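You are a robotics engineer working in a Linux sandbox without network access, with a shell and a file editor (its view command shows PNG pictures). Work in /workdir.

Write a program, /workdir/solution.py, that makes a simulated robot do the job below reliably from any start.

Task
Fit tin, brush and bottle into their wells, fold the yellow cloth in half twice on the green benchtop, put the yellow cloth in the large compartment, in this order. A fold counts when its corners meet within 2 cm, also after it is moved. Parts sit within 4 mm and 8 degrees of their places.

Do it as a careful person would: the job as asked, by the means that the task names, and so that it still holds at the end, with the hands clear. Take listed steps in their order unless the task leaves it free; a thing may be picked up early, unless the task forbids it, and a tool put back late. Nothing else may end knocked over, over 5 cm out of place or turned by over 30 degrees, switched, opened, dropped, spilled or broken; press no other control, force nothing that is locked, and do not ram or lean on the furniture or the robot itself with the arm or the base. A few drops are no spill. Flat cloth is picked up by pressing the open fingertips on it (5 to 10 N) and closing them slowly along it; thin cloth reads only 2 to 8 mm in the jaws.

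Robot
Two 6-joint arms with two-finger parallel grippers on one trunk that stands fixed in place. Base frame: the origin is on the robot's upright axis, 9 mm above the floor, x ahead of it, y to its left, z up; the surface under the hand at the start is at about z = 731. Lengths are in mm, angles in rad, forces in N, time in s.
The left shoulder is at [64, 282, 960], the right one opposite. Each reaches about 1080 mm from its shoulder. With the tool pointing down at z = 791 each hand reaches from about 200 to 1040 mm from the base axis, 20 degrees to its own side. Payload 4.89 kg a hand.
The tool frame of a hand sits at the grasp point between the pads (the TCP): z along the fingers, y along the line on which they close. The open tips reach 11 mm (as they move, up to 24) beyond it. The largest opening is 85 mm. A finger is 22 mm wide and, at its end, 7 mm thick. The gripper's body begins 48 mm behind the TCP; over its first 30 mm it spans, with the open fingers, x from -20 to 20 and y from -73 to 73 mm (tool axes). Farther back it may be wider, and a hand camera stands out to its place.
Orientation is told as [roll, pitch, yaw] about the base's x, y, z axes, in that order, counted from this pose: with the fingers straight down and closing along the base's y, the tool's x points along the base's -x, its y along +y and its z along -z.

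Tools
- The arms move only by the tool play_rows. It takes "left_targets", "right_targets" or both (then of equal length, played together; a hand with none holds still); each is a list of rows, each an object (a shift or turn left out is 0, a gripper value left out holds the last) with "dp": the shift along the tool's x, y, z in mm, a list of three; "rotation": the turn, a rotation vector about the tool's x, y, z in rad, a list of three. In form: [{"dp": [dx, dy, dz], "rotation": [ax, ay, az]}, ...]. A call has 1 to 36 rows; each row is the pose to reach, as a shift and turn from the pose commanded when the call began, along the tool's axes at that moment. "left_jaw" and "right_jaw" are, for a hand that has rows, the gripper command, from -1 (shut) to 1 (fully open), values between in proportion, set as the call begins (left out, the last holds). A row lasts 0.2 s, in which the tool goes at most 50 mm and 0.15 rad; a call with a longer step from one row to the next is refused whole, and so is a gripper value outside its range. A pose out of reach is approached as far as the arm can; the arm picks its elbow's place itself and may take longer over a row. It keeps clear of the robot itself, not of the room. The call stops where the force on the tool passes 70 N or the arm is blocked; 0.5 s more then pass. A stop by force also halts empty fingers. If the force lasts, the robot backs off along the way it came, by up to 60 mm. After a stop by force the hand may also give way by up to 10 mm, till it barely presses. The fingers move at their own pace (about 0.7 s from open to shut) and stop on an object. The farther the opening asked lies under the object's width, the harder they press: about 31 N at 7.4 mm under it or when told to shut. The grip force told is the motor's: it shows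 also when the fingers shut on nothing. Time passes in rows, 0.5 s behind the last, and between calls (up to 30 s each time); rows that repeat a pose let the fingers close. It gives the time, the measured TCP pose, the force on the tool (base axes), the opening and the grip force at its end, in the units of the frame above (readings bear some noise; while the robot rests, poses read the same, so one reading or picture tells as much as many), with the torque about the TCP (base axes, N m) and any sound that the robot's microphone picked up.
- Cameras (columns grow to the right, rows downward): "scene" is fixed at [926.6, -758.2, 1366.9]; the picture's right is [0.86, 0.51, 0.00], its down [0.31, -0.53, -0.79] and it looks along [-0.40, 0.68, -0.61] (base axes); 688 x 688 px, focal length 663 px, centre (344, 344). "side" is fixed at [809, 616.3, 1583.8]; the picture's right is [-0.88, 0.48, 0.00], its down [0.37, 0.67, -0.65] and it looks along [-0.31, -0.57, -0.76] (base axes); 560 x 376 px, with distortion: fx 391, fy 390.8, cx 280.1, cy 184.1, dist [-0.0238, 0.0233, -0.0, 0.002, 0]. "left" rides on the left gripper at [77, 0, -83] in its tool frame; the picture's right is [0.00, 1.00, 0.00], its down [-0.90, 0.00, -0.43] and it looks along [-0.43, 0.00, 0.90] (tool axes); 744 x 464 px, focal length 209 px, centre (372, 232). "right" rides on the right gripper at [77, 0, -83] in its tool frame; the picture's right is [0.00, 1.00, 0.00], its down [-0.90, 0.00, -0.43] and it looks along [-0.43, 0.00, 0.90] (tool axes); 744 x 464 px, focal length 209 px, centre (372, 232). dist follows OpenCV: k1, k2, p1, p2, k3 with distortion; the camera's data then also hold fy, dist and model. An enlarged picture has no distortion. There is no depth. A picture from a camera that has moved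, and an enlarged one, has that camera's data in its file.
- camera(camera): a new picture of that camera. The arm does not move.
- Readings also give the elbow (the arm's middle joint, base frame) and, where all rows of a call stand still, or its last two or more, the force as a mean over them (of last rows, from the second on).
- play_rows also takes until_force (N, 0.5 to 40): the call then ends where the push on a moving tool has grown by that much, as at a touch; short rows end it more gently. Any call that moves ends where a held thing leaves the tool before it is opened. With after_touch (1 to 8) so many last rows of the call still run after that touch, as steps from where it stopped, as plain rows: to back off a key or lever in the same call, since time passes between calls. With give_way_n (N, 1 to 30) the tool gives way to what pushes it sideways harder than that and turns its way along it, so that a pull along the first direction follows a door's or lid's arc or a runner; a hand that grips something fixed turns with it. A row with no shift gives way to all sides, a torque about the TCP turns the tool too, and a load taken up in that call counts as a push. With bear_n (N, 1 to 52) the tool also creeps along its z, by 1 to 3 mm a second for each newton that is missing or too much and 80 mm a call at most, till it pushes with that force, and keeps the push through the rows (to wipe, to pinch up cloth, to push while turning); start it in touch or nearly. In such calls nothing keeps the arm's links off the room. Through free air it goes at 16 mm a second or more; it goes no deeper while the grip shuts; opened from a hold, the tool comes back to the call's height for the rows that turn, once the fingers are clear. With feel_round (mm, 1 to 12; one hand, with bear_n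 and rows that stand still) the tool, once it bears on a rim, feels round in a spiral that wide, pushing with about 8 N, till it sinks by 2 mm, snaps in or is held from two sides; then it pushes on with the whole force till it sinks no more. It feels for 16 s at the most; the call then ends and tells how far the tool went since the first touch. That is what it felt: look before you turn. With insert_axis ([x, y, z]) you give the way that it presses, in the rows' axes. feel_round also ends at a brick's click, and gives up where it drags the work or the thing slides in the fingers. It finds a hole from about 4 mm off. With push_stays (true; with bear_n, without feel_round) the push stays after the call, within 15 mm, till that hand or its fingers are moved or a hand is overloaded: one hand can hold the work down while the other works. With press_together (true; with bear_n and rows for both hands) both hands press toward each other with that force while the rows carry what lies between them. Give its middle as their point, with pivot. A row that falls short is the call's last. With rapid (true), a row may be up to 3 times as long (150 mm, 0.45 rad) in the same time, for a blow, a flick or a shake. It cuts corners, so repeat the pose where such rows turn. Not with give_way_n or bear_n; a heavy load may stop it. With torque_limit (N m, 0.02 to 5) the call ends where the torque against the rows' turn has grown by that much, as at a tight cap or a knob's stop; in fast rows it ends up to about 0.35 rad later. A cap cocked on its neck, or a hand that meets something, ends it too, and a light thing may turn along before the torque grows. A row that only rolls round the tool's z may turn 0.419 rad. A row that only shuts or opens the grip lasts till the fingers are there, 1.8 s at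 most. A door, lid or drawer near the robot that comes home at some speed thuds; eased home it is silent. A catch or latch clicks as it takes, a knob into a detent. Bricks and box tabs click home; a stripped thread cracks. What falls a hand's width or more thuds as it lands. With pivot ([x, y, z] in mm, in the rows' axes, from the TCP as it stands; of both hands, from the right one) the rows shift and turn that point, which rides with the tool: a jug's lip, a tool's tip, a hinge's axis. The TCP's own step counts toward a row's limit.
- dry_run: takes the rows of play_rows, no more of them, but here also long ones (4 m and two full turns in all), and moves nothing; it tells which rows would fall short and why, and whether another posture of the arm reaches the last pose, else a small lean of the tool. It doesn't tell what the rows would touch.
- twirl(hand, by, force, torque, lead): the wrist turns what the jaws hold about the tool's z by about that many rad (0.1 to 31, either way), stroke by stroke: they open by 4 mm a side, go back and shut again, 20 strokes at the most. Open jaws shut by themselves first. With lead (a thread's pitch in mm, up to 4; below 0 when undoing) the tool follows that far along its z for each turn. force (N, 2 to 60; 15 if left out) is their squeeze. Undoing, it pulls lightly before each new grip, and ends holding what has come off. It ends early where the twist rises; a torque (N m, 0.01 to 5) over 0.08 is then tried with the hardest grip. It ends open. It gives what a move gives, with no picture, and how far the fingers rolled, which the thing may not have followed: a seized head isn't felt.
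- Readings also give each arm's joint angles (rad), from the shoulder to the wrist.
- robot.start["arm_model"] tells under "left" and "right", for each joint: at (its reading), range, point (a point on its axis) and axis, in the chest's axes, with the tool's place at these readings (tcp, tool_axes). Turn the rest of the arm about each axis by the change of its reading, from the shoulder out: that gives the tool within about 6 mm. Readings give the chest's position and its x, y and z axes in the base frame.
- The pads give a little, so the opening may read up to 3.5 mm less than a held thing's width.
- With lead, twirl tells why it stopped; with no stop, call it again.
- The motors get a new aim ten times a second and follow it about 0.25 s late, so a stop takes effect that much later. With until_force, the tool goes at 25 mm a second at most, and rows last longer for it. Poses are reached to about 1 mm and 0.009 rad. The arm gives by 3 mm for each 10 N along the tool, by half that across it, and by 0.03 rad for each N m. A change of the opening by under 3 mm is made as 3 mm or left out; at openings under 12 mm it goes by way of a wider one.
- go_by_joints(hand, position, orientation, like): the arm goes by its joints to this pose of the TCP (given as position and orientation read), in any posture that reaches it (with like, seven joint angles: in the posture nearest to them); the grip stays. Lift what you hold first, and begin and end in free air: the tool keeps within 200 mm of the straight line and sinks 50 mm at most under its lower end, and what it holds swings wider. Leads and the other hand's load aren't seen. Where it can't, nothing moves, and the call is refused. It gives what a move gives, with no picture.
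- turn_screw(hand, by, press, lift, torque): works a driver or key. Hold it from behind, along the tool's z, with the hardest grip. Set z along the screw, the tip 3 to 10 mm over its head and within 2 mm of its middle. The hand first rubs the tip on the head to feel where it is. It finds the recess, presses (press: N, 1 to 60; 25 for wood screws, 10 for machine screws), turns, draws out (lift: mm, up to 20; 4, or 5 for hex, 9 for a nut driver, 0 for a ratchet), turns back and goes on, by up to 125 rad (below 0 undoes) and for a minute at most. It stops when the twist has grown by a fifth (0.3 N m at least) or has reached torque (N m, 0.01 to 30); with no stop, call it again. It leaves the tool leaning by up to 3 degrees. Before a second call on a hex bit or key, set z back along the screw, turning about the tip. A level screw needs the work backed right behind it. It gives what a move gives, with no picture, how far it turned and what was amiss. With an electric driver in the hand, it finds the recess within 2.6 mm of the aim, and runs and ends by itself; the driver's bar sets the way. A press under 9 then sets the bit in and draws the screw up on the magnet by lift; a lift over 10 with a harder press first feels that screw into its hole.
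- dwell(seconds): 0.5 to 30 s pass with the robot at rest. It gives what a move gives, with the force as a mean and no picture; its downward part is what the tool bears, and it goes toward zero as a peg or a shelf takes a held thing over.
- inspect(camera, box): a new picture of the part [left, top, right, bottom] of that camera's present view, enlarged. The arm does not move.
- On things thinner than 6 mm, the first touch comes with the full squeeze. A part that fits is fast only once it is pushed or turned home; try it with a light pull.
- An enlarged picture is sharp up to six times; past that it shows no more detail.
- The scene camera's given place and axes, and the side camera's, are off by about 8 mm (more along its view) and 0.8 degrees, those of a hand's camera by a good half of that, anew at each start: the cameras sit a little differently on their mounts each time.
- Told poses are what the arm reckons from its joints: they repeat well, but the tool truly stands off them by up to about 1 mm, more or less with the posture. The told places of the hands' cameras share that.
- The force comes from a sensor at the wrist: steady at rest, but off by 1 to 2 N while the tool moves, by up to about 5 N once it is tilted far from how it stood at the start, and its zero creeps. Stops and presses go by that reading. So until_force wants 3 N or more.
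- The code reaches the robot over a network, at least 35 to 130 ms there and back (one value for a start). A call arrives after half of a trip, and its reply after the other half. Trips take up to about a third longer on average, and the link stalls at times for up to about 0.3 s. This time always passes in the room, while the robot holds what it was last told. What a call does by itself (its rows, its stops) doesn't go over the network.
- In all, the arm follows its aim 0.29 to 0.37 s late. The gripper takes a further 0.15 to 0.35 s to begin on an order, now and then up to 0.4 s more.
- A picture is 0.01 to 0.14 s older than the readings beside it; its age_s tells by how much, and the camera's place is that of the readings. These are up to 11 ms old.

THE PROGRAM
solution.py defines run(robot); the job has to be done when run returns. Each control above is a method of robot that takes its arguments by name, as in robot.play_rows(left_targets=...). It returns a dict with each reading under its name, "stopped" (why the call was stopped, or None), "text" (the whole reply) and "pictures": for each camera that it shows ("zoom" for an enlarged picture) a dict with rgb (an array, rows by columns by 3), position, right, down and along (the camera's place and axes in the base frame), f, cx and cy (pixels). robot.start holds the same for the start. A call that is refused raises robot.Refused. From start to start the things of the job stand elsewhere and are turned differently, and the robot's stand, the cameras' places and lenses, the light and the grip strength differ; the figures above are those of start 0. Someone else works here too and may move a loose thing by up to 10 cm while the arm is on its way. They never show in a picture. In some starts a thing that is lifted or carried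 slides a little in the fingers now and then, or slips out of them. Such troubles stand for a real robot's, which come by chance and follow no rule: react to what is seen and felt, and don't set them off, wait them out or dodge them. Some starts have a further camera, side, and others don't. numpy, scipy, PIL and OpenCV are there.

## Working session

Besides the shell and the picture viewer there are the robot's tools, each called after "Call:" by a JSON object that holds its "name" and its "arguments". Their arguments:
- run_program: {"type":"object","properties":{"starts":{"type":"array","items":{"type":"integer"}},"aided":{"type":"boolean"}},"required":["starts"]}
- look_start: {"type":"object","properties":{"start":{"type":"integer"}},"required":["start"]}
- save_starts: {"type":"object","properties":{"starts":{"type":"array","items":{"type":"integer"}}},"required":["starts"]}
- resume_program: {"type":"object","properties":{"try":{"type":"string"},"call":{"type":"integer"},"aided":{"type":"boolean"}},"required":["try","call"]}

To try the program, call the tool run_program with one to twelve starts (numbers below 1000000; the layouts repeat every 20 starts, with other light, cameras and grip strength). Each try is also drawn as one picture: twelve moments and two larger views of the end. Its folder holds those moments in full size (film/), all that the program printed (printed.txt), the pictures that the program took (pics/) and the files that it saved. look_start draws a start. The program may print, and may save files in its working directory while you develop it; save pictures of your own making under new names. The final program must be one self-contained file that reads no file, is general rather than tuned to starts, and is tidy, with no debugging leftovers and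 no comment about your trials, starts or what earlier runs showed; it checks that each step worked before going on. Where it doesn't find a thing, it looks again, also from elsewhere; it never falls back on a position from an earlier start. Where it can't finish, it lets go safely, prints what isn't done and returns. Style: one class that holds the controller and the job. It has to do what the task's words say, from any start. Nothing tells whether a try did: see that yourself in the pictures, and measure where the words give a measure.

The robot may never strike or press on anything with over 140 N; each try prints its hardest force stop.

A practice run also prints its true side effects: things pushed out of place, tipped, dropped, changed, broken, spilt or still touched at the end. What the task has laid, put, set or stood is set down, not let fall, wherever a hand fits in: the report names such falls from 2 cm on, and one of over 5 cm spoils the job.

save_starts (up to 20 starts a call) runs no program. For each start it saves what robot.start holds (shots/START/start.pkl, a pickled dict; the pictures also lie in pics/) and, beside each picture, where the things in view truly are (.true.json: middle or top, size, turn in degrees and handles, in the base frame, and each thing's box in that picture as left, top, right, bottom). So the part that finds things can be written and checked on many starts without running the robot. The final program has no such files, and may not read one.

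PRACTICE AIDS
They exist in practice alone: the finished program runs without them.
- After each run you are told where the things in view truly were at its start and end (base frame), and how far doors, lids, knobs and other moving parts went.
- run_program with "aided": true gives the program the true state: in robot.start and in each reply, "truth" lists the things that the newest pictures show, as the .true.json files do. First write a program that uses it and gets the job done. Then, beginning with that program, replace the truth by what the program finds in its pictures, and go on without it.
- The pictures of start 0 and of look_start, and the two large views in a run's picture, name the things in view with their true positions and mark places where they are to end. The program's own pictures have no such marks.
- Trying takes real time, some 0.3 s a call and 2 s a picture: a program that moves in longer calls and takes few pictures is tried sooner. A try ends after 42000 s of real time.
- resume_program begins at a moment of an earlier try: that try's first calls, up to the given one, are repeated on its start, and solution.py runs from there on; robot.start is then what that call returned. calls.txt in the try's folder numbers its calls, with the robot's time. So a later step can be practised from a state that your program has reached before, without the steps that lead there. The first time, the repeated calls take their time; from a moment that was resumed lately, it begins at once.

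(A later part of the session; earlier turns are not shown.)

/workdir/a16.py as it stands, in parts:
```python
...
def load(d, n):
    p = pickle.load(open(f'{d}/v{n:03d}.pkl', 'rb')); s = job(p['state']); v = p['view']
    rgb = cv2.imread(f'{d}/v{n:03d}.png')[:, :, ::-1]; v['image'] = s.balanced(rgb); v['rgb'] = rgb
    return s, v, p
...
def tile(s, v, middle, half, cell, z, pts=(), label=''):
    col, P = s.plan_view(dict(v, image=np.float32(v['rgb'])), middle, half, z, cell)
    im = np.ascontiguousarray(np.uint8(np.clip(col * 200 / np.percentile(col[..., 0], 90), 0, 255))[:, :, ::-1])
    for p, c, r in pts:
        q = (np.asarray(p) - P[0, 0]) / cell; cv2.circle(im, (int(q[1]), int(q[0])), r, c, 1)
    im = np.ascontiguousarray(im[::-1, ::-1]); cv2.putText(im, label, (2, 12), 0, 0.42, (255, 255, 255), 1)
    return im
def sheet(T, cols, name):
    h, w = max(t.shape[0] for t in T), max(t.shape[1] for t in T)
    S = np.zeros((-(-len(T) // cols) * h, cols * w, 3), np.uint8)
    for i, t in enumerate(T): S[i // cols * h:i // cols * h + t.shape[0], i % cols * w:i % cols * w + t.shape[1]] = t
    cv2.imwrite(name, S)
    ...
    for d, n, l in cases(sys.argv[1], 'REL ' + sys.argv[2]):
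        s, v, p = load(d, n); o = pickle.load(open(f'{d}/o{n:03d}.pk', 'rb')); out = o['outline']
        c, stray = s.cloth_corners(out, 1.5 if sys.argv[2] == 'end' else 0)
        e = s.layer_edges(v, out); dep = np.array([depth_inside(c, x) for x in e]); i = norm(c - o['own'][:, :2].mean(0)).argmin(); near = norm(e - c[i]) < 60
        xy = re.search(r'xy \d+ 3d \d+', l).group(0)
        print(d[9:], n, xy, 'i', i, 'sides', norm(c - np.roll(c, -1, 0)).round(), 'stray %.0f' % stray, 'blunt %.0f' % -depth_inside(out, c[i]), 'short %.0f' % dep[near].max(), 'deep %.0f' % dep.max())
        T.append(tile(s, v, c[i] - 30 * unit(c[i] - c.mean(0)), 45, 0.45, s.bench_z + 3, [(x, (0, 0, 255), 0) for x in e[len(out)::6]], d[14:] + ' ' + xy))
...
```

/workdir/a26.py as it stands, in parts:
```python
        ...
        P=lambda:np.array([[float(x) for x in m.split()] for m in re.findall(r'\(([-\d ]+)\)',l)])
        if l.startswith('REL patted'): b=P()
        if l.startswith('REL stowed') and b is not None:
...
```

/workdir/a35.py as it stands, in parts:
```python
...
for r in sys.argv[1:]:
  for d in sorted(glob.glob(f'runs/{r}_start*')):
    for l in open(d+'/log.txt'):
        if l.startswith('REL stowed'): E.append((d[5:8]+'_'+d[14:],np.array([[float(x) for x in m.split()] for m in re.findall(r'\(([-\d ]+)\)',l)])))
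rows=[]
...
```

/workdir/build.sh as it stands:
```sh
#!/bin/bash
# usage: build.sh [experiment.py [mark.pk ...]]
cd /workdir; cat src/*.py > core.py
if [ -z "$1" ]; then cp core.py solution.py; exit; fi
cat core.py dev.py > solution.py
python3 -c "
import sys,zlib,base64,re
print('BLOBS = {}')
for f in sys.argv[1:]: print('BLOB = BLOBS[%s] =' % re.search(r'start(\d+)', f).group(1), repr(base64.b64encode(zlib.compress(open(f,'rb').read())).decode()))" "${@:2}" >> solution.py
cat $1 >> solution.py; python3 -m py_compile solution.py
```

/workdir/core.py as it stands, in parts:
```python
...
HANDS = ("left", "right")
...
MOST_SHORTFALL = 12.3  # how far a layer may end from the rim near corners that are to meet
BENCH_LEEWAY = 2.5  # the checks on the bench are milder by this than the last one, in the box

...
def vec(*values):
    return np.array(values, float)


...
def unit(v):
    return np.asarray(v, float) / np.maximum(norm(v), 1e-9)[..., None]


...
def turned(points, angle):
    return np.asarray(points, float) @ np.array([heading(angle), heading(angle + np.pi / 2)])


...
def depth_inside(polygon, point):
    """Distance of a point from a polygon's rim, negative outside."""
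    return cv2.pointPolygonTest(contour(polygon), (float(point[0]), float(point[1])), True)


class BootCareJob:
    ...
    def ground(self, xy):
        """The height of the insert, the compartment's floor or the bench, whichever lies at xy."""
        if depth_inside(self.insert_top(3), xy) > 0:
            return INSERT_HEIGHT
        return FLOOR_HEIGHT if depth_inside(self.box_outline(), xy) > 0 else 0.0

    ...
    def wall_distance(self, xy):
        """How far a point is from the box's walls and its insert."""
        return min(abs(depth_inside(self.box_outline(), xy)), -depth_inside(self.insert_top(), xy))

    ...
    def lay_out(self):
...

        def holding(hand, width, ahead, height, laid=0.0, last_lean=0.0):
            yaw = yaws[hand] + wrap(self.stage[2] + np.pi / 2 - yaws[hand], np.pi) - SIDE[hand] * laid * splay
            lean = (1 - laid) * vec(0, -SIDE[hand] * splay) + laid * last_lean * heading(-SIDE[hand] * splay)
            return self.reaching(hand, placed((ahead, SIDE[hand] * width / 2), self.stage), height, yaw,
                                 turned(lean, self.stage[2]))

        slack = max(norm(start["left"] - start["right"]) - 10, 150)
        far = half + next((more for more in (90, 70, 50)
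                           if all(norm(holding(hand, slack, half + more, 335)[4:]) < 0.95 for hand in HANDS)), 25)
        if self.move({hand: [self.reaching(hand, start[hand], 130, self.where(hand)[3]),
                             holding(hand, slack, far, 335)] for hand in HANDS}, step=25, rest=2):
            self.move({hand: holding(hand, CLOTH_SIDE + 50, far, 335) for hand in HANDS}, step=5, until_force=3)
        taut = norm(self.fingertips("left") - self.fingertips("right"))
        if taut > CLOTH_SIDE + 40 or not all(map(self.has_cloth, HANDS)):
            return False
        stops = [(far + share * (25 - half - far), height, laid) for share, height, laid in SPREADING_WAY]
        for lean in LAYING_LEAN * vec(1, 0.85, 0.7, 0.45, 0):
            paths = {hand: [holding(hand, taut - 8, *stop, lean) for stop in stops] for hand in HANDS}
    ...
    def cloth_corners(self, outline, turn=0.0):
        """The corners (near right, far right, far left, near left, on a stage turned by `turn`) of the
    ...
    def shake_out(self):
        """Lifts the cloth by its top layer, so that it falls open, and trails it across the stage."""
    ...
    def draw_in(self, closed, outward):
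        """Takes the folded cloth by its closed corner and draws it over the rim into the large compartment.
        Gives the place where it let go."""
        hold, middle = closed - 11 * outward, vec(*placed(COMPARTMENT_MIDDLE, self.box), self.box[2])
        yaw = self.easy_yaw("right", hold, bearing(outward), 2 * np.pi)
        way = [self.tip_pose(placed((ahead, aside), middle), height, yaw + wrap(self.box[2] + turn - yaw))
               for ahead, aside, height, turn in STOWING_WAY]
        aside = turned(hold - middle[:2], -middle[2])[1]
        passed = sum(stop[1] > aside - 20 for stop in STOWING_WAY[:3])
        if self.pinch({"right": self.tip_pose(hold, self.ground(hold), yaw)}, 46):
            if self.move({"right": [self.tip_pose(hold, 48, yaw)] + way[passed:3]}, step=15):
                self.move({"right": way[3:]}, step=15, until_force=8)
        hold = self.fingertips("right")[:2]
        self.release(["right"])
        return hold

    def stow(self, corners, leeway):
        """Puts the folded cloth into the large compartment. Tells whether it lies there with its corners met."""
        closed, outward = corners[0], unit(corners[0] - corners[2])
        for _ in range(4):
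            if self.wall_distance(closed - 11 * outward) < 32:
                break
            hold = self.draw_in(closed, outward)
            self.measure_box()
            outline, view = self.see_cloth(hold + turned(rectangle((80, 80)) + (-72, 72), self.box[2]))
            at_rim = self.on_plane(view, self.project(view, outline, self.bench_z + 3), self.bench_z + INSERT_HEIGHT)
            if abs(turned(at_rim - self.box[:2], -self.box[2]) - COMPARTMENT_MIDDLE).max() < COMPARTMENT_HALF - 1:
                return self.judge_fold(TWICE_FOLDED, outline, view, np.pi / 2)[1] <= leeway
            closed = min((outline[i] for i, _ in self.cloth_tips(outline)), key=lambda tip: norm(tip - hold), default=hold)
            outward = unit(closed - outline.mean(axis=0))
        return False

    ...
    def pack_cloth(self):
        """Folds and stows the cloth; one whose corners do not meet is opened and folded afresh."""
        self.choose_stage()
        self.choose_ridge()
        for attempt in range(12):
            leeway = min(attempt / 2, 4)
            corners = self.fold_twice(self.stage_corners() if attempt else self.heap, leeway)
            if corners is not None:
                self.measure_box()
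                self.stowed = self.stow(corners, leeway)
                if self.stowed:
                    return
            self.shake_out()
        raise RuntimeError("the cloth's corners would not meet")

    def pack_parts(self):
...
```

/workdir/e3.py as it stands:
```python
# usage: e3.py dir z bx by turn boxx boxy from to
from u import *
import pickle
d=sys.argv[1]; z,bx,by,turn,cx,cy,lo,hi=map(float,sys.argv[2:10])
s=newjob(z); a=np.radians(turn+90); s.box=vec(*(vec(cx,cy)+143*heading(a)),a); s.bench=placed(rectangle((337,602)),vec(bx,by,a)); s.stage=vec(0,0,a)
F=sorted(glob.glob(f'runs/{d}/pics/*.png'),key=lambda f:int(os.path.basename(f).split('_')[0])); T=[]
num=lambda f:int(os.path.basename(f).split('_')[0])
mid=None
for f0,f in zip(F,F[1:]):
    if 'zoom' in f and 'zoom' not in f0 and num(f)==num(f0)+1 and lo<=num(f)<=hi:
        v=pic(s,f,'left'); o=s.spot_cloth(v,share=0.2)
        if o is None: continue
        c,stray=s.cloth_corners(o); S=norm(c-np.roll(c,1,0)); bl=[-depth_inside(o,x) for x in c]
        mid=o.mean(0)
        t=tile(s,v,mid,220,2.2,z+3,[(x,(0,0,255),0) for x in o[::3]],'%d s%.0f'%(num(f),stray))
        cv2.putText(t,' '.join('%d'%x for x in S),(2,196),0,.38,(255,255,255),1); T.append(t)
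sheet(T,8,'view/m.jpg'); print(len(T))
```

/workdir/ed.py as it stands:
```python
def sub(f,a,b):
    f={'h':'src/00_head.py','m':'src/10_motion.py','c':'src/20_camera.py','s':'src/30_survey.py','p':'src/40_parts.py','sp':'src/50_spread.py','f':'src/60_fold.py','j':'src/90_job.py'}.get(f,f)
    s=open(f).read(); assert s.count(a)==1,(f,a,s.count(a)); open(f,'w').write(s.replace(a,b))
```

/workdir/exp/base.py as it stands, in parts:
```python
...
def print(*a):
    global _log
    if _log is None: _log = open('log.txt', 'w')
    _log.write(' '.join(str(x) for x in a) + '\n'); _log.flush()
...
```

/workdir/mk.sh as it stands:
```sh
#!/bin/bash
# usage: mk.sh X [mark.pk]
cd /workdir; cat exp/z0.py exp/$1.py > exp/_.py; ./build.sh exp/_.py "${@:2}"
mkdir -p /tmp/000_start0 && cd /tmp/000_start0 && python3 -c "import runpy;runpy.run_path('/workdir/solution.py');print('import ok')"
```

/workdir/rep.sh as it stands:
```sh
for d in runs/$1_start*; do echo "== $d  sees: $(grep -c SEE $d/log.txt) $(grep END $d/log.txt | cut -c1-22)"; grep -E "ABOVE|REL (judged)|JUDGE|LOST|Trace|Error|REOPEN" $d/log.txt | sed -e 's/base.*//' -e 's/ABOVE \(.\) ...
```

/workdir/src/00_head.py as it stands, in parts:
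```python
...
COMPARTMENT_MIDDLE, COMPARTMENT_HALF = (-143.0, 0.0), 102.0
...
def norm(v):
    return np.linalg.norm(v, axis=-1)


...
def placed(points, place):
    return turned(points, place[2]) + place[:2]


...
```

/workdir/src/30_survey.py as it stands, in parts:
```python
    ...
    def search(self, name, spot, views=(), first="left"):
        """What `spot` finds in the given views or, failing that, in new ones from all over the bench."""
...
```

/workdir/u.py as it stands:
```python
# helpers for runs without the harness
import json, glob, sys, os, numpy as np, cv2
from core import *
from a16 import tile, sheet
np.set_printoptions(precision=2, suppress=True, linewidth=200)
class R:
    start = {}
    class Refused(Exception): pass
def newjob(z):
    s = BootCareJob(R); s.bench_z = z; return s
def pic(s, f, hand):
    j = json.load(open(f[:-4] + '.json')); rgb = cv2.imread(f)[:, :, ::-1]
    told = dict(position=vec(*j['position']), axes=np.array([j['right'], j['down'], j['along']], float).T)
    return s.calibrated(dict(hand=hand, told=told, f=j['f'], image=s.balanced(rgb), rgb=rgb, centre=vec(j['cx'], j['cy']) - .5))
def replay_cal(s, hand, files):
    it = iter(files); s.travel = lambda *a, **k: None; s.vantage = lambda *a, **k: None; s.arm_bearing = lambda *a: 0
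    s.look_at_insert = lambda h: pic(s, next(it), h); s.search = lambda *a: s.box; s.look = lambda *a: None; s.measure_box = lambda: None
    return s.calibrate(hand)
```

```bash
cd /workdir && python3 e3.py 119_start119 734 714 61 -82 570 -299 100 1100; for s in 60 62 64 68 70 71; do echo == $s; grep -E "SEE|iron|lay_out|ABOVE|REOPEN|fold1" runs/114_start$s/log.txt | sed -e 's/SEE.*open/S/' -e 's/ABOVE \(.\)[a-z]* [0-9]* curl/A\1/' -e 's/ in -*[0-9]*$//' -e 's/REL fold1.*/FOLD/' -e 's/\. / /g' -e 's/  */ /g' -e 's/lay_out/L/' -e 's/quad //' -e 's/stray //' | tr '\n' '|' | sed 's/|S/\nS/g' | awk '$2>0.8' ; done
```

```text
39
== 60
S 0.97 [313 312 307 312.] 14 [14 7 5 12.]| iron| iron| iron
S 0.99 [310 313 313 313.] 5 [2 4 5 1.]|Al 3.1 z 0|Ar 13.9 z 9| L True 271.0
S 0.98 [311 315 313 310.] 11 [11 -0 2 4.]| iron
S 1.0 [312 313 311 315.] 6 [ 6 -0 2 3.]|Al 2.2 z 0|Ar 6.2 z 7|FOLD
== 62
S 0.82 [328 297 231 305.] 32 [19 9 32 -3.]| L True 238.0
S 0.98 [317 313 309 311.] 20 [20 5 8 7.]| iron| iron| iron
S 0.99 [313 318 312 311.] 5 [3 5 2 2.]|Al 13.2 z 10
S 1.0 [313 315 312 313.] 12 [ 4 7 12 2.]| iron| iron
S 1.0 [314 319 314 312.] 7 [3 7 6 2.]|Al 15.2 z 8| iron
S 1.0 [314 318 314 311.] 6 [3 6 5 2.]|Al 14.4 z 8| L True 275.0
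S 1.0 [314 316 313 312.] 14 [ 4 4 4 14.]| iron
S 0.98 [314 314 314 314.] 5 [5 5 5 5.]|Al 5.5 z 0|Ar 4.9 z 0|FOLD
== 64
S 0.97 [310 309 308 315.] 15 [ 9 4 8 15.]| iron| iron| iron
S 0.98 [308 312 316 316.] 6 [5 4 6 1.]|Al 11.9 z 1|Ar 5.4 z 2|FOLD
S 0.81 [307 314 188 327.] 42 [18 10 7 -1.]| L True 269.0
S 1.0 [315 309 315 316.] 13 [ 3 3 7 13.]| iron| iron
S 1.0 [313 311 316 316.] 5 [3 2 5 3.]|Al 6.3 z 1|Ar 19.3 z 16| L True 274.0
S 1.0 [312 316 315 313.] 6 [6 2 4 5.]| iron
S 0.99 [312 317 316 311.] 5 [1 3 4 5.]|Al 4.8 z 1|Ar 8.5 z 6|FOLD
== 68
S 0.87 [280 309 287 309.] 41 [ 4 41 2 2.]| L True 242.0
S 0.95 [310 310 311 315.] 52 | iron| iron
S 0.98 [311 308 315 319.] 28 [28 2 1 4.]| iron
S 0.99 [315 312 315 313.] 5 [5 3 1 2.]|Al 14.2 z 12| L True 274.0
S 1.0 [316 314 310 316.] 7 [6 5 3 6.]| iron
S 1.0 [316 315 308 317.] 8 [1 5 2 6.]|Al 5.7 z 1|Ar 22.2 z 15| L True 275.0
S 0.99 [313 314 314 313.] 12 [12 1 4 1.]| iron
S 1.0 [316 315 313 315.] 6 [6 0 5 2.]|Al 15.5 z 7| L True 290.0
S 1.0 [314 314 315 315.] 15 [ 1 5 1 15.]| iron
S 1.0 [312 315 314 317.] 14 [ 2 5 2 14.]| L True 273.0
S 0.99 [315 317 314 309.] 14 [12 4 14 3.]| iron| iron
S 1.0 [312 319 313 314.] 5 [0 3 5 3.]|Al 21.8 z 17| L True 286.0
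S 1.0 [310 315 315 314.] 5 [5 3 3 3.]|Al 9.5 z 6|Ar 6.3 z 1|FOLD
== 70
S 0.89 [292 319 318 265.] 23 [-12 13 7 23.]
S 0.94 [302 318 304 305.] 18 [ 1 18 10 17.]| iron| iron| iron
S 0.99 [309 314 313 313.] 10 [ 3 6 5 10.]| iron| iron
S 0.99 [314 315 312 312.] 6 [4 6 4 4.]|Al 6.4 z 1|Ar 8.7 z 1|FOLD
S 0.88 [318 306 308 264.] 22 [20 16 22 7.]| L True 284.0
S 0.89 [323 301 266 316.] 30 [13 26 8 30.]| L True 258.0
S 0.96 [310 310 309 315.] 31 [31 4 2 4.]| iron
S 0.98 [311 313 307 314.] 8 [8 4 2 2.]|Al 25.8 z 17| iron
S 0.99 [314 312 309 316.] 5 [5 4 2 2.]|Al 25.9 z 18| L True 274.0
S 0.99 [313 315 315 312.] 9 [3 9 3 7.]| iron| iron
S 0.99 [312 314 314 315.] 4 [3 4 3 1.]|Al 4.5 z 1|Ar 6.9 z 1|FOLD
== 71
S 0.84 [254 324 322 261.] 23 [-3 7 14 13.]
S 0.88 [267 323 312 283.] 27 [ 5 13 18 10.]| L True 266.0
S 0.99 [313 313 311 312.] 17 [ 5 17 7 9.]| iron| iron| iron
S 1.0 [312 314 315 313.] 4 [4 1 4 1.]|Al 4.1 z 1|Ar 17.9 z 14| L True 273.0
S 0.99 [310 314 313 315.] 13 [13 2 1 6.]| iron
S 1.0 [314 313 312 316.] 6 [5 2 1 6.]|Al 22.6 z 17| L True 282.0
S 1.0 [315 316 312 311.] 6 [5 6 5 5.]|Al 10.3 z 1|Ar 11.3 z 6|FOLD
```

View /workdir/view/m.jpg

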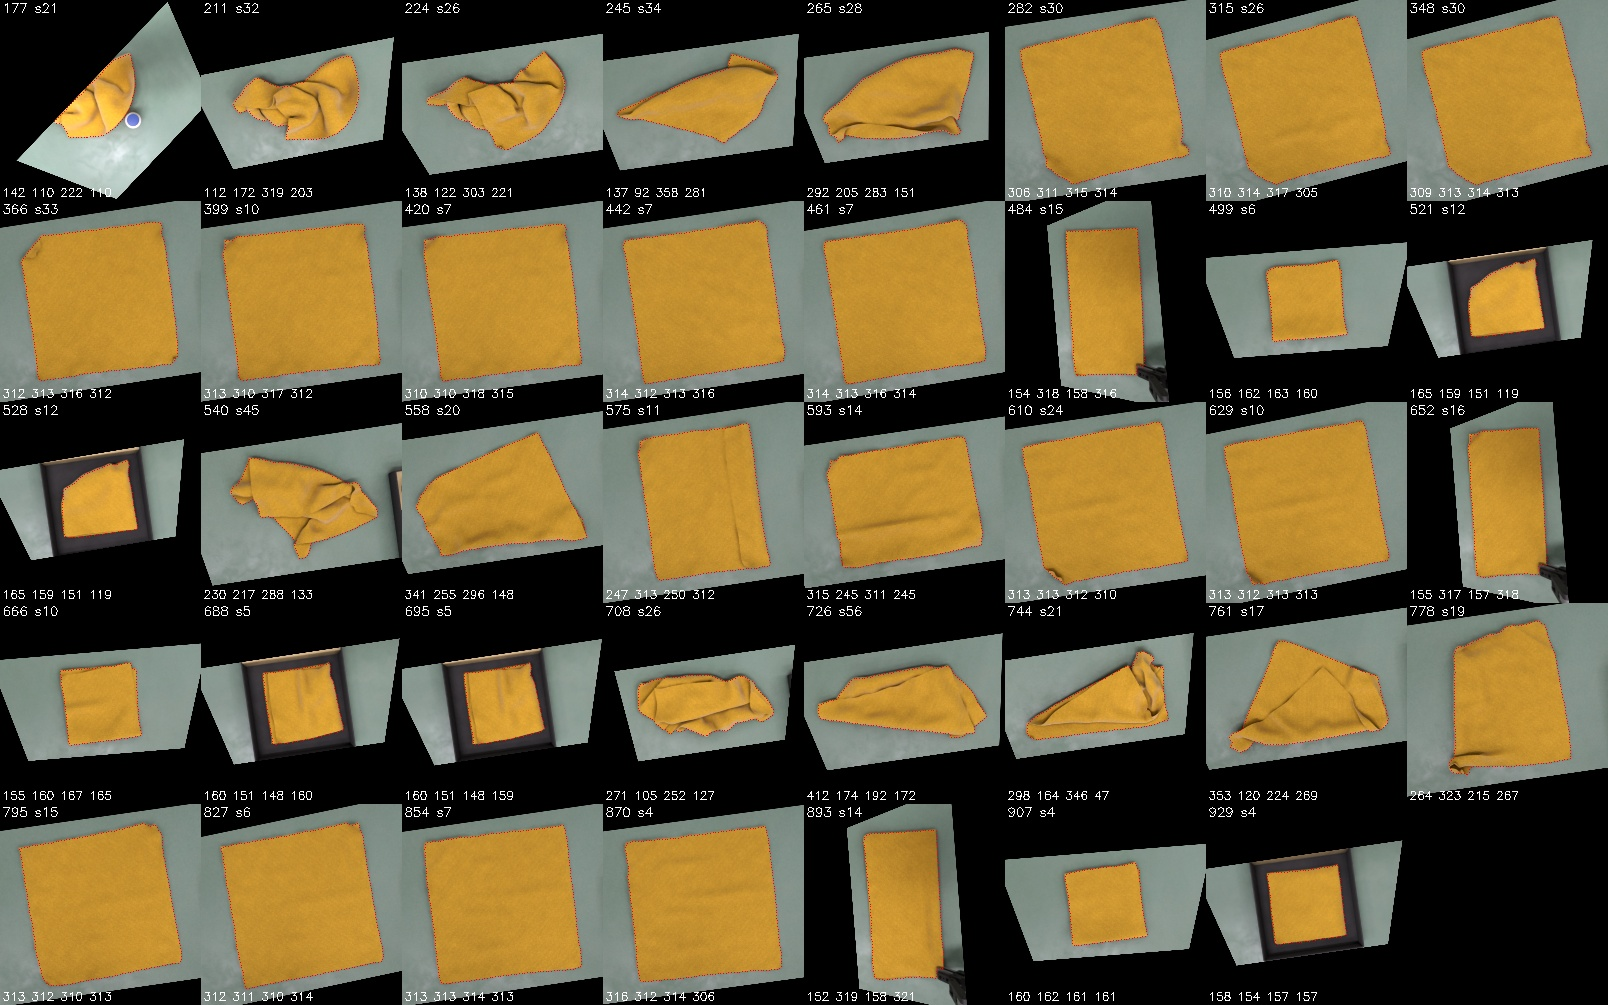

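```bash
cd /workdir && grep -A1 "^STOWING_WAY" src_old_0{60,79}/00_head.py src_old_1{00,04,09}/00_head.py | cut -c1-170; cat > e5.py <<'E'
from a16 import *
np.set_printoptions(precision=0,suppress=True,linewidth=200)
T=[]
for r in sys.argv[1:]:
  for d in sorted(glob.glob(f'runs/{r}_start*')):
    L=open(d+'/log.txt').read().split('\n'); st=False
    for i,l in enumerate(L):
        if l.startswith('REL stowed'): st=True
        if l.startswith('SEE') and st:
            st=False; n=int(re.search(r'\[(\d+) ',l).group(1))
            s,v,p=load(d,n); o=pickle.load(open(f'{d}/o{n:03d}.pk','rb')); own=o['own']
            t=tile(s,v,placed(COMPARTMENT_MIDDLE,s.box),118,1.5,s.bench_z+3,[],'%s %d'%(d[5:].replace('start',''),norm(own[:,None]-own[None]).max()))
            T.append(t)
sheet(T,10,'view/m.jpg'); print(len(T))
E
python3 e5.py 104 109 110 114; ls exp/s*.py; grep -l STOWING exp/*
```

```text
src_old_060/00_head.py:STOWING_WAY = ((-45, 230, 55, -1.5), (-48, 120, 62, -1.5), (-45, -68, 62, -1.4), (10, -72, 50, -1.0),
src_old_060/00_head.py-               (56, -62, 30, -0.75), (70, -70, 14, -0.75))
--
src_old_079/00_head.py:STOWING_WAY = ((-45, 230, 55, -1.5), (-48, 120, 62, -1.5), (-45, -68, 62, -1.4), (10, -72, 50, -1.0),
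src_old_079/00_head.py-               (56, -62, 30, -0.75), (70, -70, 14, -0.75))
--
src_old_100/00_head.py:STOWING_WAY = ((-115, 220, 70, -2.0), (-75, 110, 100, -1.55), (-45, -20, 110, -1.4), (10, -40, 90, -1.05),
src_old_100/00_head.py-               (52, -53, 45, -0.8), (73, -69, 14, -0.8))
--
src_old_104/00_head.py:STOWING_WAY = ((-115, 220, 70, -2.0), (-75, 110, 100, -1.55), (-45, -20, 110, -1.4), (10, -40, 90, -1.05),
src_old_104/00_head.py-               (52, -53, 45, -0.8), (73, -69, 14, -0.8))
--
src_old_109/00_head.py:STOWING_WAY = ((-115, 220, 70, -2.0), (-75, 110, 100, -1.55), (-45, -20, 110, -1.4), (10, -40, 90, -1.05),
src_old_109/00_head.py-               (52, -53, 45, -0.8), (73, -69, 14, -0.8))
47
exp/s1.py
exp/s2.py
exp/h1.py
exp/j4.py
```

View /workdir/view/m.jpg

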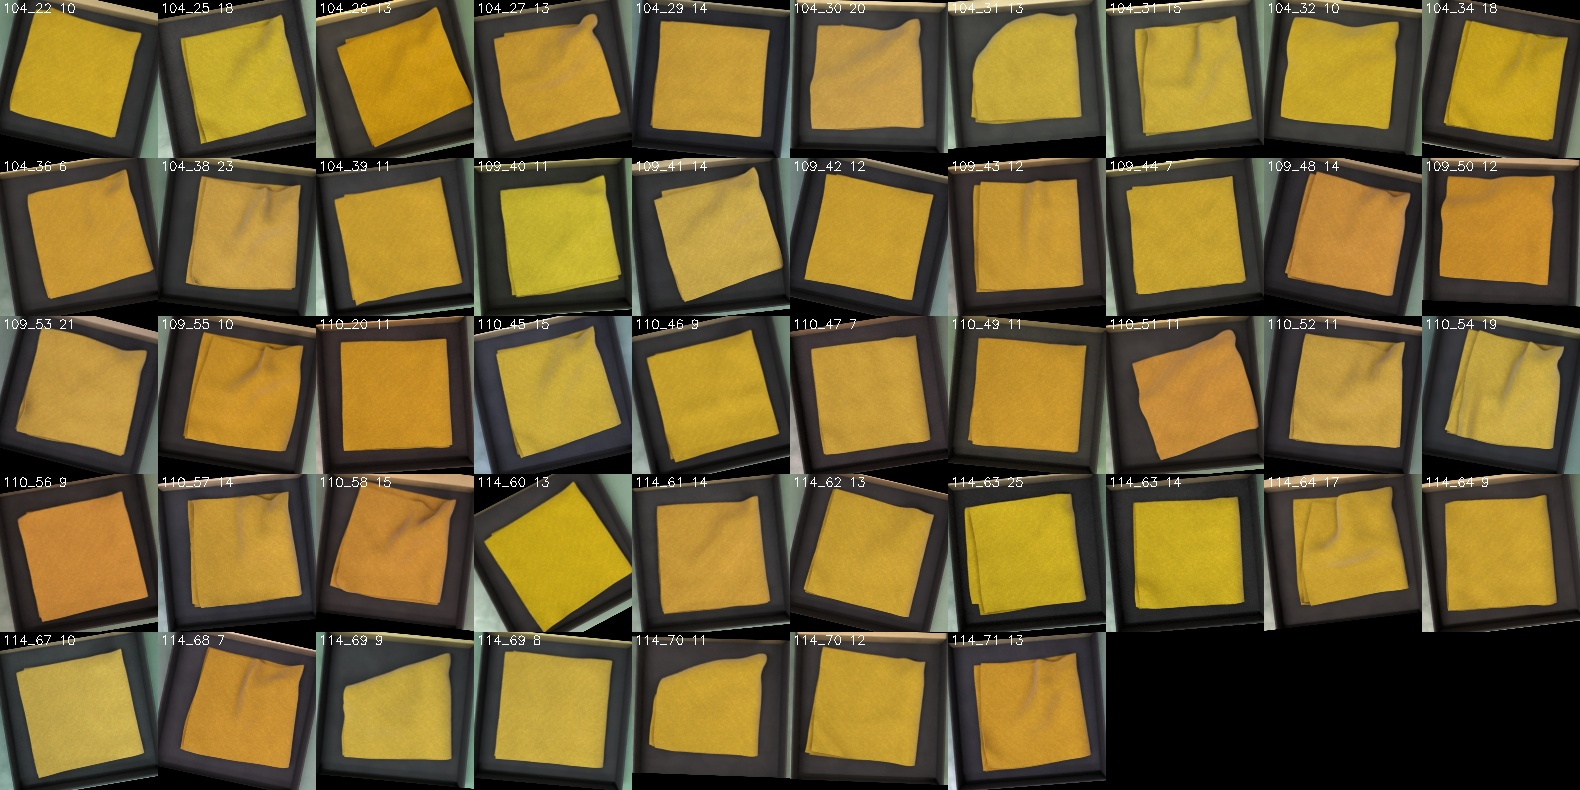

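```bash
cd /workdir && cat > e6.py <<'E'
from a16 import *
np.set_printoptions(precision=0,suppress=True,linewidth=200)
T=[]
for r in sys.argv[1:]:
  for d in sorted(glob.glob(f'runs/{r}_start*')):
    L=open(d+'/log.txt').read().split('\n'); st=False
    for i,l in enumerate(L):
        if l.startswith('W '): w=l
        if l.startswith('REL patted'): before=re.search(r'xy \d+ 3d \d+',l).group(0); nb=n
        if l.startswith('MARK twice'): mk=l
        if l.startswith('REL stowed'): st=True; after=re.search(r'xy \d+ 3d \d+',l).group(0)
        if l.startswith('SEE'): n=int(re.search(r'\[(\d+) ',l).group(1))
        if l.startswith('SEE') and st:
            st=False
            s,v,p=load(d,nb); o=pickle.load(open(f'{d}/o{nb:03d}.pk','rb')); c,_=s.cloth_corners(o['outline'])
            mid=vec(*placed(COMPARTMENT_MIDDLE,s.box),s.box[2]); out=unit(c[0]-c[2]); h=c[0]-11*out
            W=float(w.split(',')[1][:-1])
            print(d[5:].replace('start',''),W,before,'->',after,'blunt %.0f'%-depth_inside(o['outline'],c[0]),turned(h-mid[:2],-mid[2]),mk[5:])
            a=tile(s,v,c[0]-15*out,40,0.51,s.bench_z+3,[(h+23*out,(0,0,255),2),(h-23*out,(0,0,255),2)],'%s %.1f'%(d[5:].replace('start',''),W))
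            s,v,p=load(d,n)
            b=tile(s,v,placed(COMPARTMENT_MIDDLE,s.box),118,1.5,s.bench_z+3,[],'')
            T.append((W,np.hstack([a[:157,:157],b[:157,:157]])))
sheet([t for _,t in sorted(T,key=lambda x:x[0])],5,'view/m.jpg'); print(len(T))
E
python3 e6.py 104 109 110 114 | sort -k2 -n
```

```text
47
114_63 1.6 xy 21 3d 23 -> xy 22 3d 25 blunt 4 [148. 391.] twice0 call 248
104_29 1.9 xy 34 3d 36 -> xy 7 3d 14 blunt 1 [ 86. 541.] twice0 call 228
109_43 1.9 xy 5 3d 9 -> xy 9 3d 12 blunt 1 [154. 397.] twice0 call 249
110_20 2.0 xy 9 3d 11 -> xy 8 3d 11 blunt 2 [ 22. 406.] twice0 call 258
114_62 2.0 xy 6 3d 9 -> xy 7 3d 13 blunt 1 [ 59. 633.] twice0 call 337
114_64 2.0 xy 7 3d 12 -> xy 7 3d 9 blunt 3 [ 24. 310.] twice1 call 469
109_42 2.1 xy 33 3d 34 -> xy 8 3d 12 blunt 2 [ 59. 631.] twice0 call 219
109_44 2.1 xy 14 3d 15 -> xy 6 3d 7 blunt 1 [ 21. 320.] twice0 call 319
114_67 2.1 xy 8 3d 11 -> xy 7 3d 10 blunt 1 [171. 339.] twice0 call 272
114_69 2.1 xy 11 3d 13 -> xy 5 3d 8 blunt 1 [ 92. 543.] twice1 call 449
114_70 2.1 xy 7 3d 12 -> xy 8 3d 12 blunt 2 [ 84. 458.] twice1 call 572
110_46 2.3 xy 11 3d 15 -> xy 7 3d 9 blunt 1 [ 29. 243.] twice0 call 388
110_49 2.3 xy 10 3d 11 -> xy 9 3d 11 blunt 1 [ 84. 540.] twice0 call 234
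114_61 2.3 xy 6 3d 13 -> xy 5 3d 14 blunt 2 [ 26. 462.] twice0 call 240
114_63 2.3 xy 7 3d 10 -> xy 7 3d 14 blunt 1 [151. 402.] twice1 call 459
114_70 2.3 xy 7 3d 7 -> xy 10 3d 11 blunt 1 [ 81. 462.] twice0 call 332
114_60 2.4 xy 9 3d 15 -> xy 5 3d 13 blunt 1 [191. 473.] twice0 call 402
104_32 2.7 xy 15 3d 16 -> xy 10 3d 10 blunt 1 [109. 566.] twice0 call 253
104_36 2.7 xy 12 3d 13 -> xy 6 3d 6 blunt 1 [ 65. 326.] twice0 call 247
109_40 2.7 xy 10 3d 12 -> xy 8 3d 11 blunt 2 [ 24. 405.] twice0 call 350
104_26 2.8 xy 13 3d 16 -> xy 8 3d 13 blunt 1 [ 21. 244.] twice0 call 301
104_30 2.8 xy 17 3d 18 -> xy 20 3d 20 blunt 1 [ 89. 463.] twice0 call 294
104_39 2.8 xy 10 3d 14 -> xy 9 3d 11 blunt 0 [107. 339.] twice0 call 256
109_48 2.8 xy 13 3d 14 -> xy 10 3d 14 blunt 1 [ 59. 542.] twice0 call 252
109_50 2.8 xy 15 3d 16 -> xy 11 3d 12 blunt 1 [ 91. 464.] twice0 call 291
110_56 2.8 xy 13 3d 13 -> xy 9 3d 9 blunt 1 [ 72. 321.] twice0 call 227
104_22 2.9 xy 31 3d 32 -> xy 8 3d 10 blunt 1 [ 61. 634.] twice0 call 232
104_31 2.9 xy 14 3d 14 -> xy 11 3d 13 blunt 1 [ 25. 344.] twice0 call 337
114_69 2.9 xy 10 3d 13 -> xy 8 3d 9 blunt 1 [ 87. 546.] twice0 call 345
110_54 3.0 xy 18 3d 21 -> xy 19 3d 19 blunt 1 [ 57. 605.] twice0 call 298
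104_25 3.1 xy 7 3d 11 -> xy 10 3d 18 blunt 1 [ 33. 273.] twice0 call 290
104_27 3.1 xy 12 3d 12 -> xy 13 3d 13 blunt 1 [172. 342.] twice0 call 271
104_31 3.1 xy 9 3d 15 -> xy 8 3d 15 blunt 1 [ 26. 343.] twice1 call 456
110_51 3.1 xy 16 3d 17 -> xy 11 3d 11 blunt 1 [ 35. 340.] twice0 call 287
114_71 3.1 xy 8 3d 9 -> xy 9 3d 13 blunt 1 [ 24. 340.] twice0 call 325
109_53 3.2 xy 20 3d 24 -> xy 18 3d 21 blunt 1 [ 61. 598.] twice0 call 232
110_57 3.2 xy 16 3d 16 -> xy 13 3d 14 blunt 0 [107. 331.] twice0 call 267
114_64 3.2 xy 12 3d 16 -> xy 15 3d 17 blunt 0 [ 36. 323.] twice0 call 292
104_34 3.4 xy 10 3d 13 -> xy 10 3d 18 blunt 1 [ 46. 602.] twice0 call 309
110_45 3.6 xy 13 3d 14 -> xy 10 3d 15 blunt 1 [ 49. 275.] twice0 call 272
110_47 3.6 xy 6 3d 7 -> xy 4 3d 7 blunt 0 [163. 343.] twice0 call 253
109_55 3.7 xy 15 3d 15 -> xy 7 3d 10 blunt 1 [ 67. 563.] twice0 call 414
114_68 4.0 xy 11 3d 11 -> xy 7 3d 7 blunt 1 [ 65. 538.] twice0 call 462
109_41 4.1 xy 16 3d 17 -> xy 10 3d 14 blunt 0 [ 24. 467.] twice1 call 350
110_58 4.4 xy 17 3d 17 -> xy 15 3d 15 blunt 1 [100. 561.] twice0 call 359
104_38 4.5 xy 12 3d 21 -> xy 15 3d 23 blunt 1 [102. 560.] twice0 call 250
110_52 6.4 xy 13 3d 13 -> xy 11 3d 11 blunt 2 [ 93. 564.] twice1 call 504
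```

View /workdir/view/m.jpg

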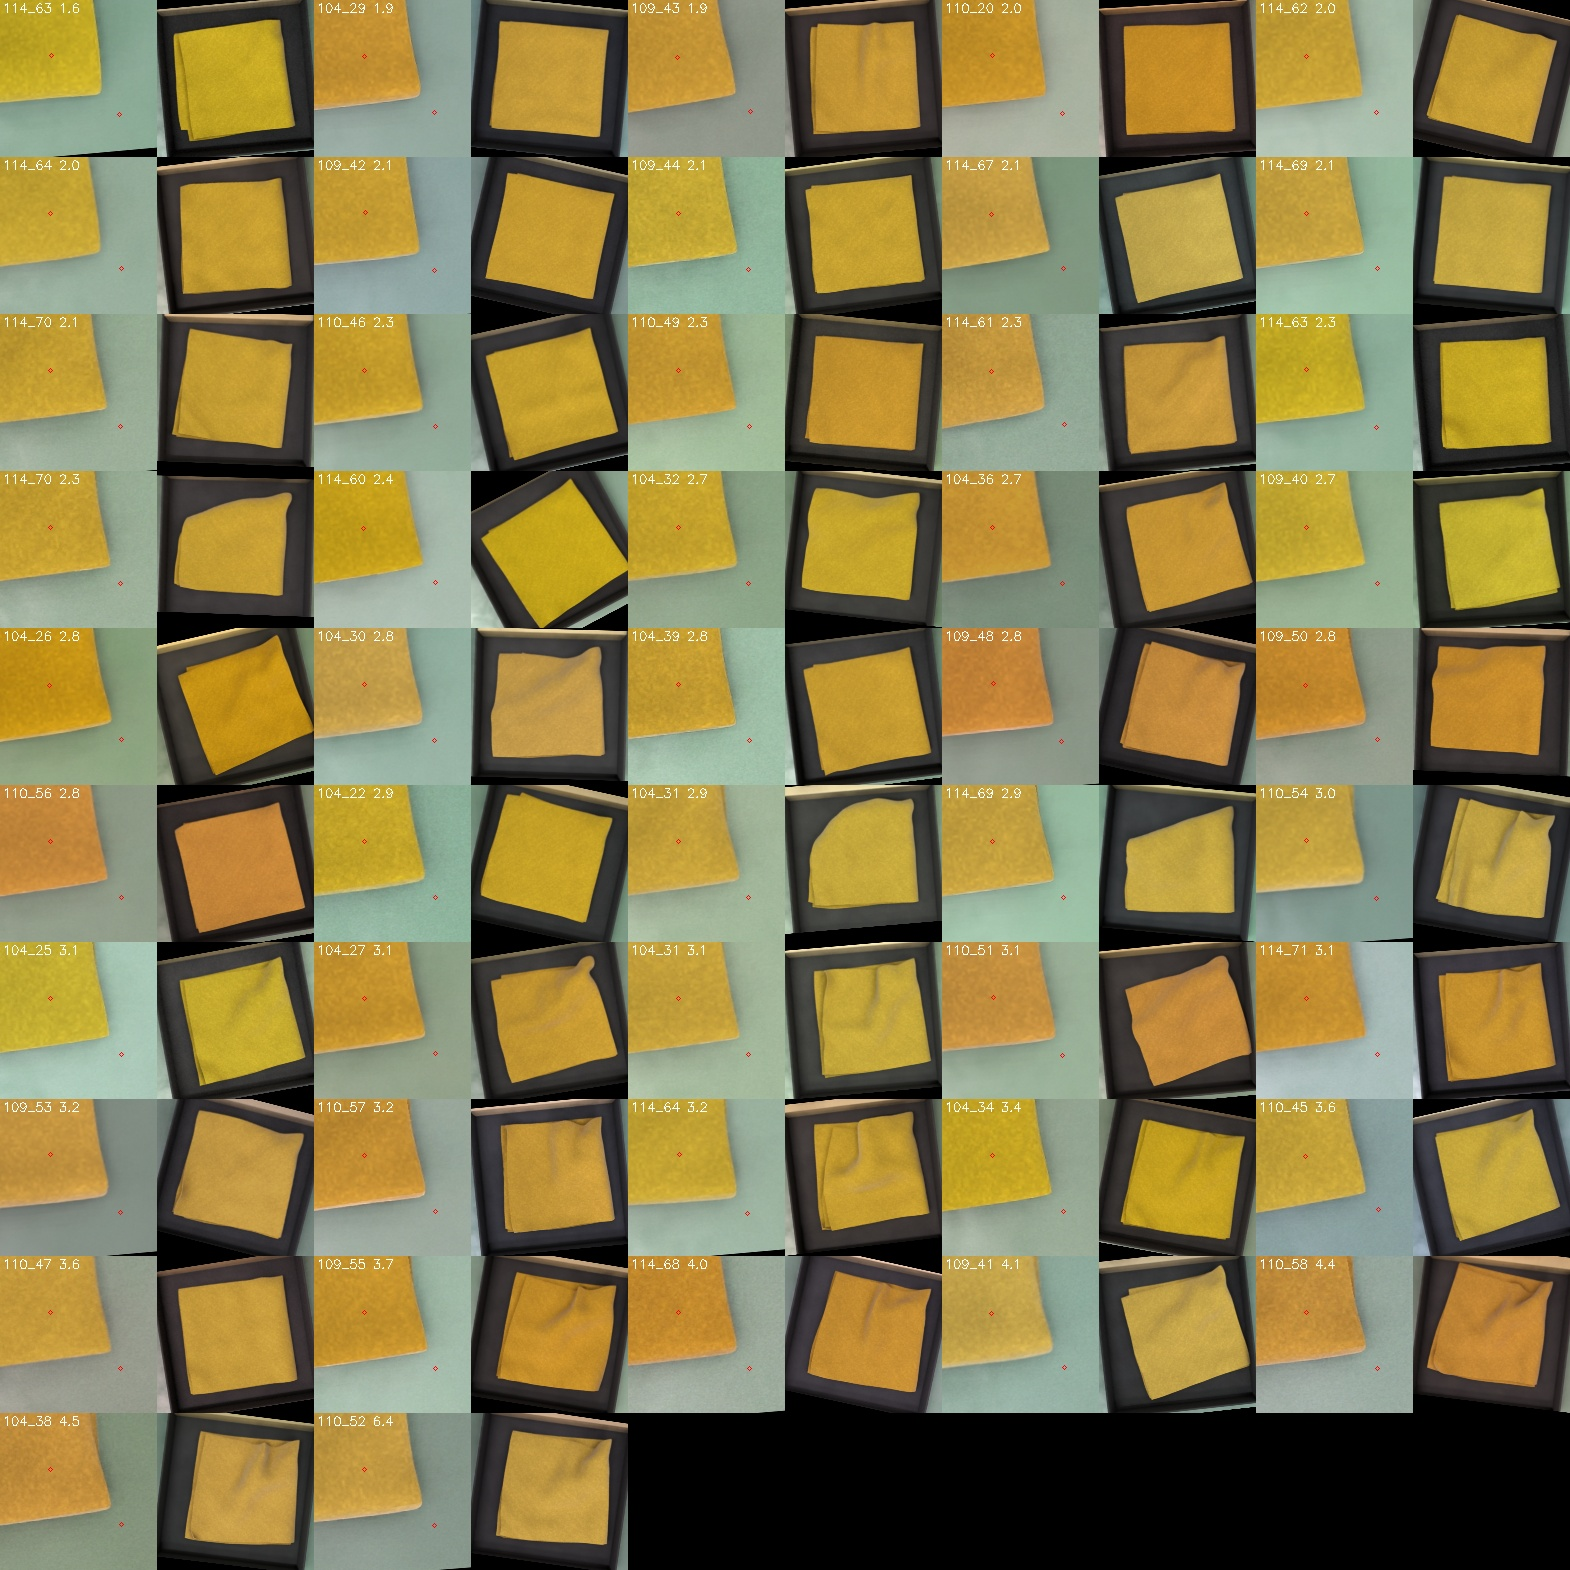

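```bash
cd /workdir && python3 - <<'E'
from ed import sub
sub('sp','''        far = half + next((more for more in (90, 70, 50)
                           if all(norm(holding(hand, slack, half + more, 335)[4:]) < 0.95 for hand in HANDS)), 25)
''','''        far = half + next((more for more in range(90, 20, -10)
                           if all(norm(holding(hand, slack, half + more, 335)[4:]) < 1.22 for hand in HANDS)), 20)
''')
sub('j','''        for attempt in range(12):
            leeway = min(attempt / 2, 4)
''','''        for attempt in range(12):
            if attempt and self.reading["time"] > PATIENCE:
                break
            if attempt:
                self.shake_out()
            leeway = min(attempt / 2, 4)
''')
sub('j','''                    return
            self.shake_out()
''','''                    return
''')
sub('h','''BENCH_LEEWAY = 2.5''','''STOWING_INSET = 8.0  # how far from its closed corner the folded cloth is pinched
PATIENCE = 4800.0  # the folding is not begun afresh after so many seconds
BENCH_LEEWAY = 2.5''')
sub('f','hold, middle = closed - 11 * outward,','hold, middle = closed - STOWING_INSET * outward,')
sub('f','self.wall_distance(closed - 11 * outward) < 32','self.wall_distance(closed - STOWING_INSET * outward) < 30')
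sub('f','self.ground(hold), yaw)}, 46):','self.ground(hold), yaw)}, 42):')
E
./mk.sh z3; python3 names.py core.py
```

```text
import ok
undefined attrs []
unused methods ['__init__', 'run']
undefined names ['trouble']
unused top ['run']
```

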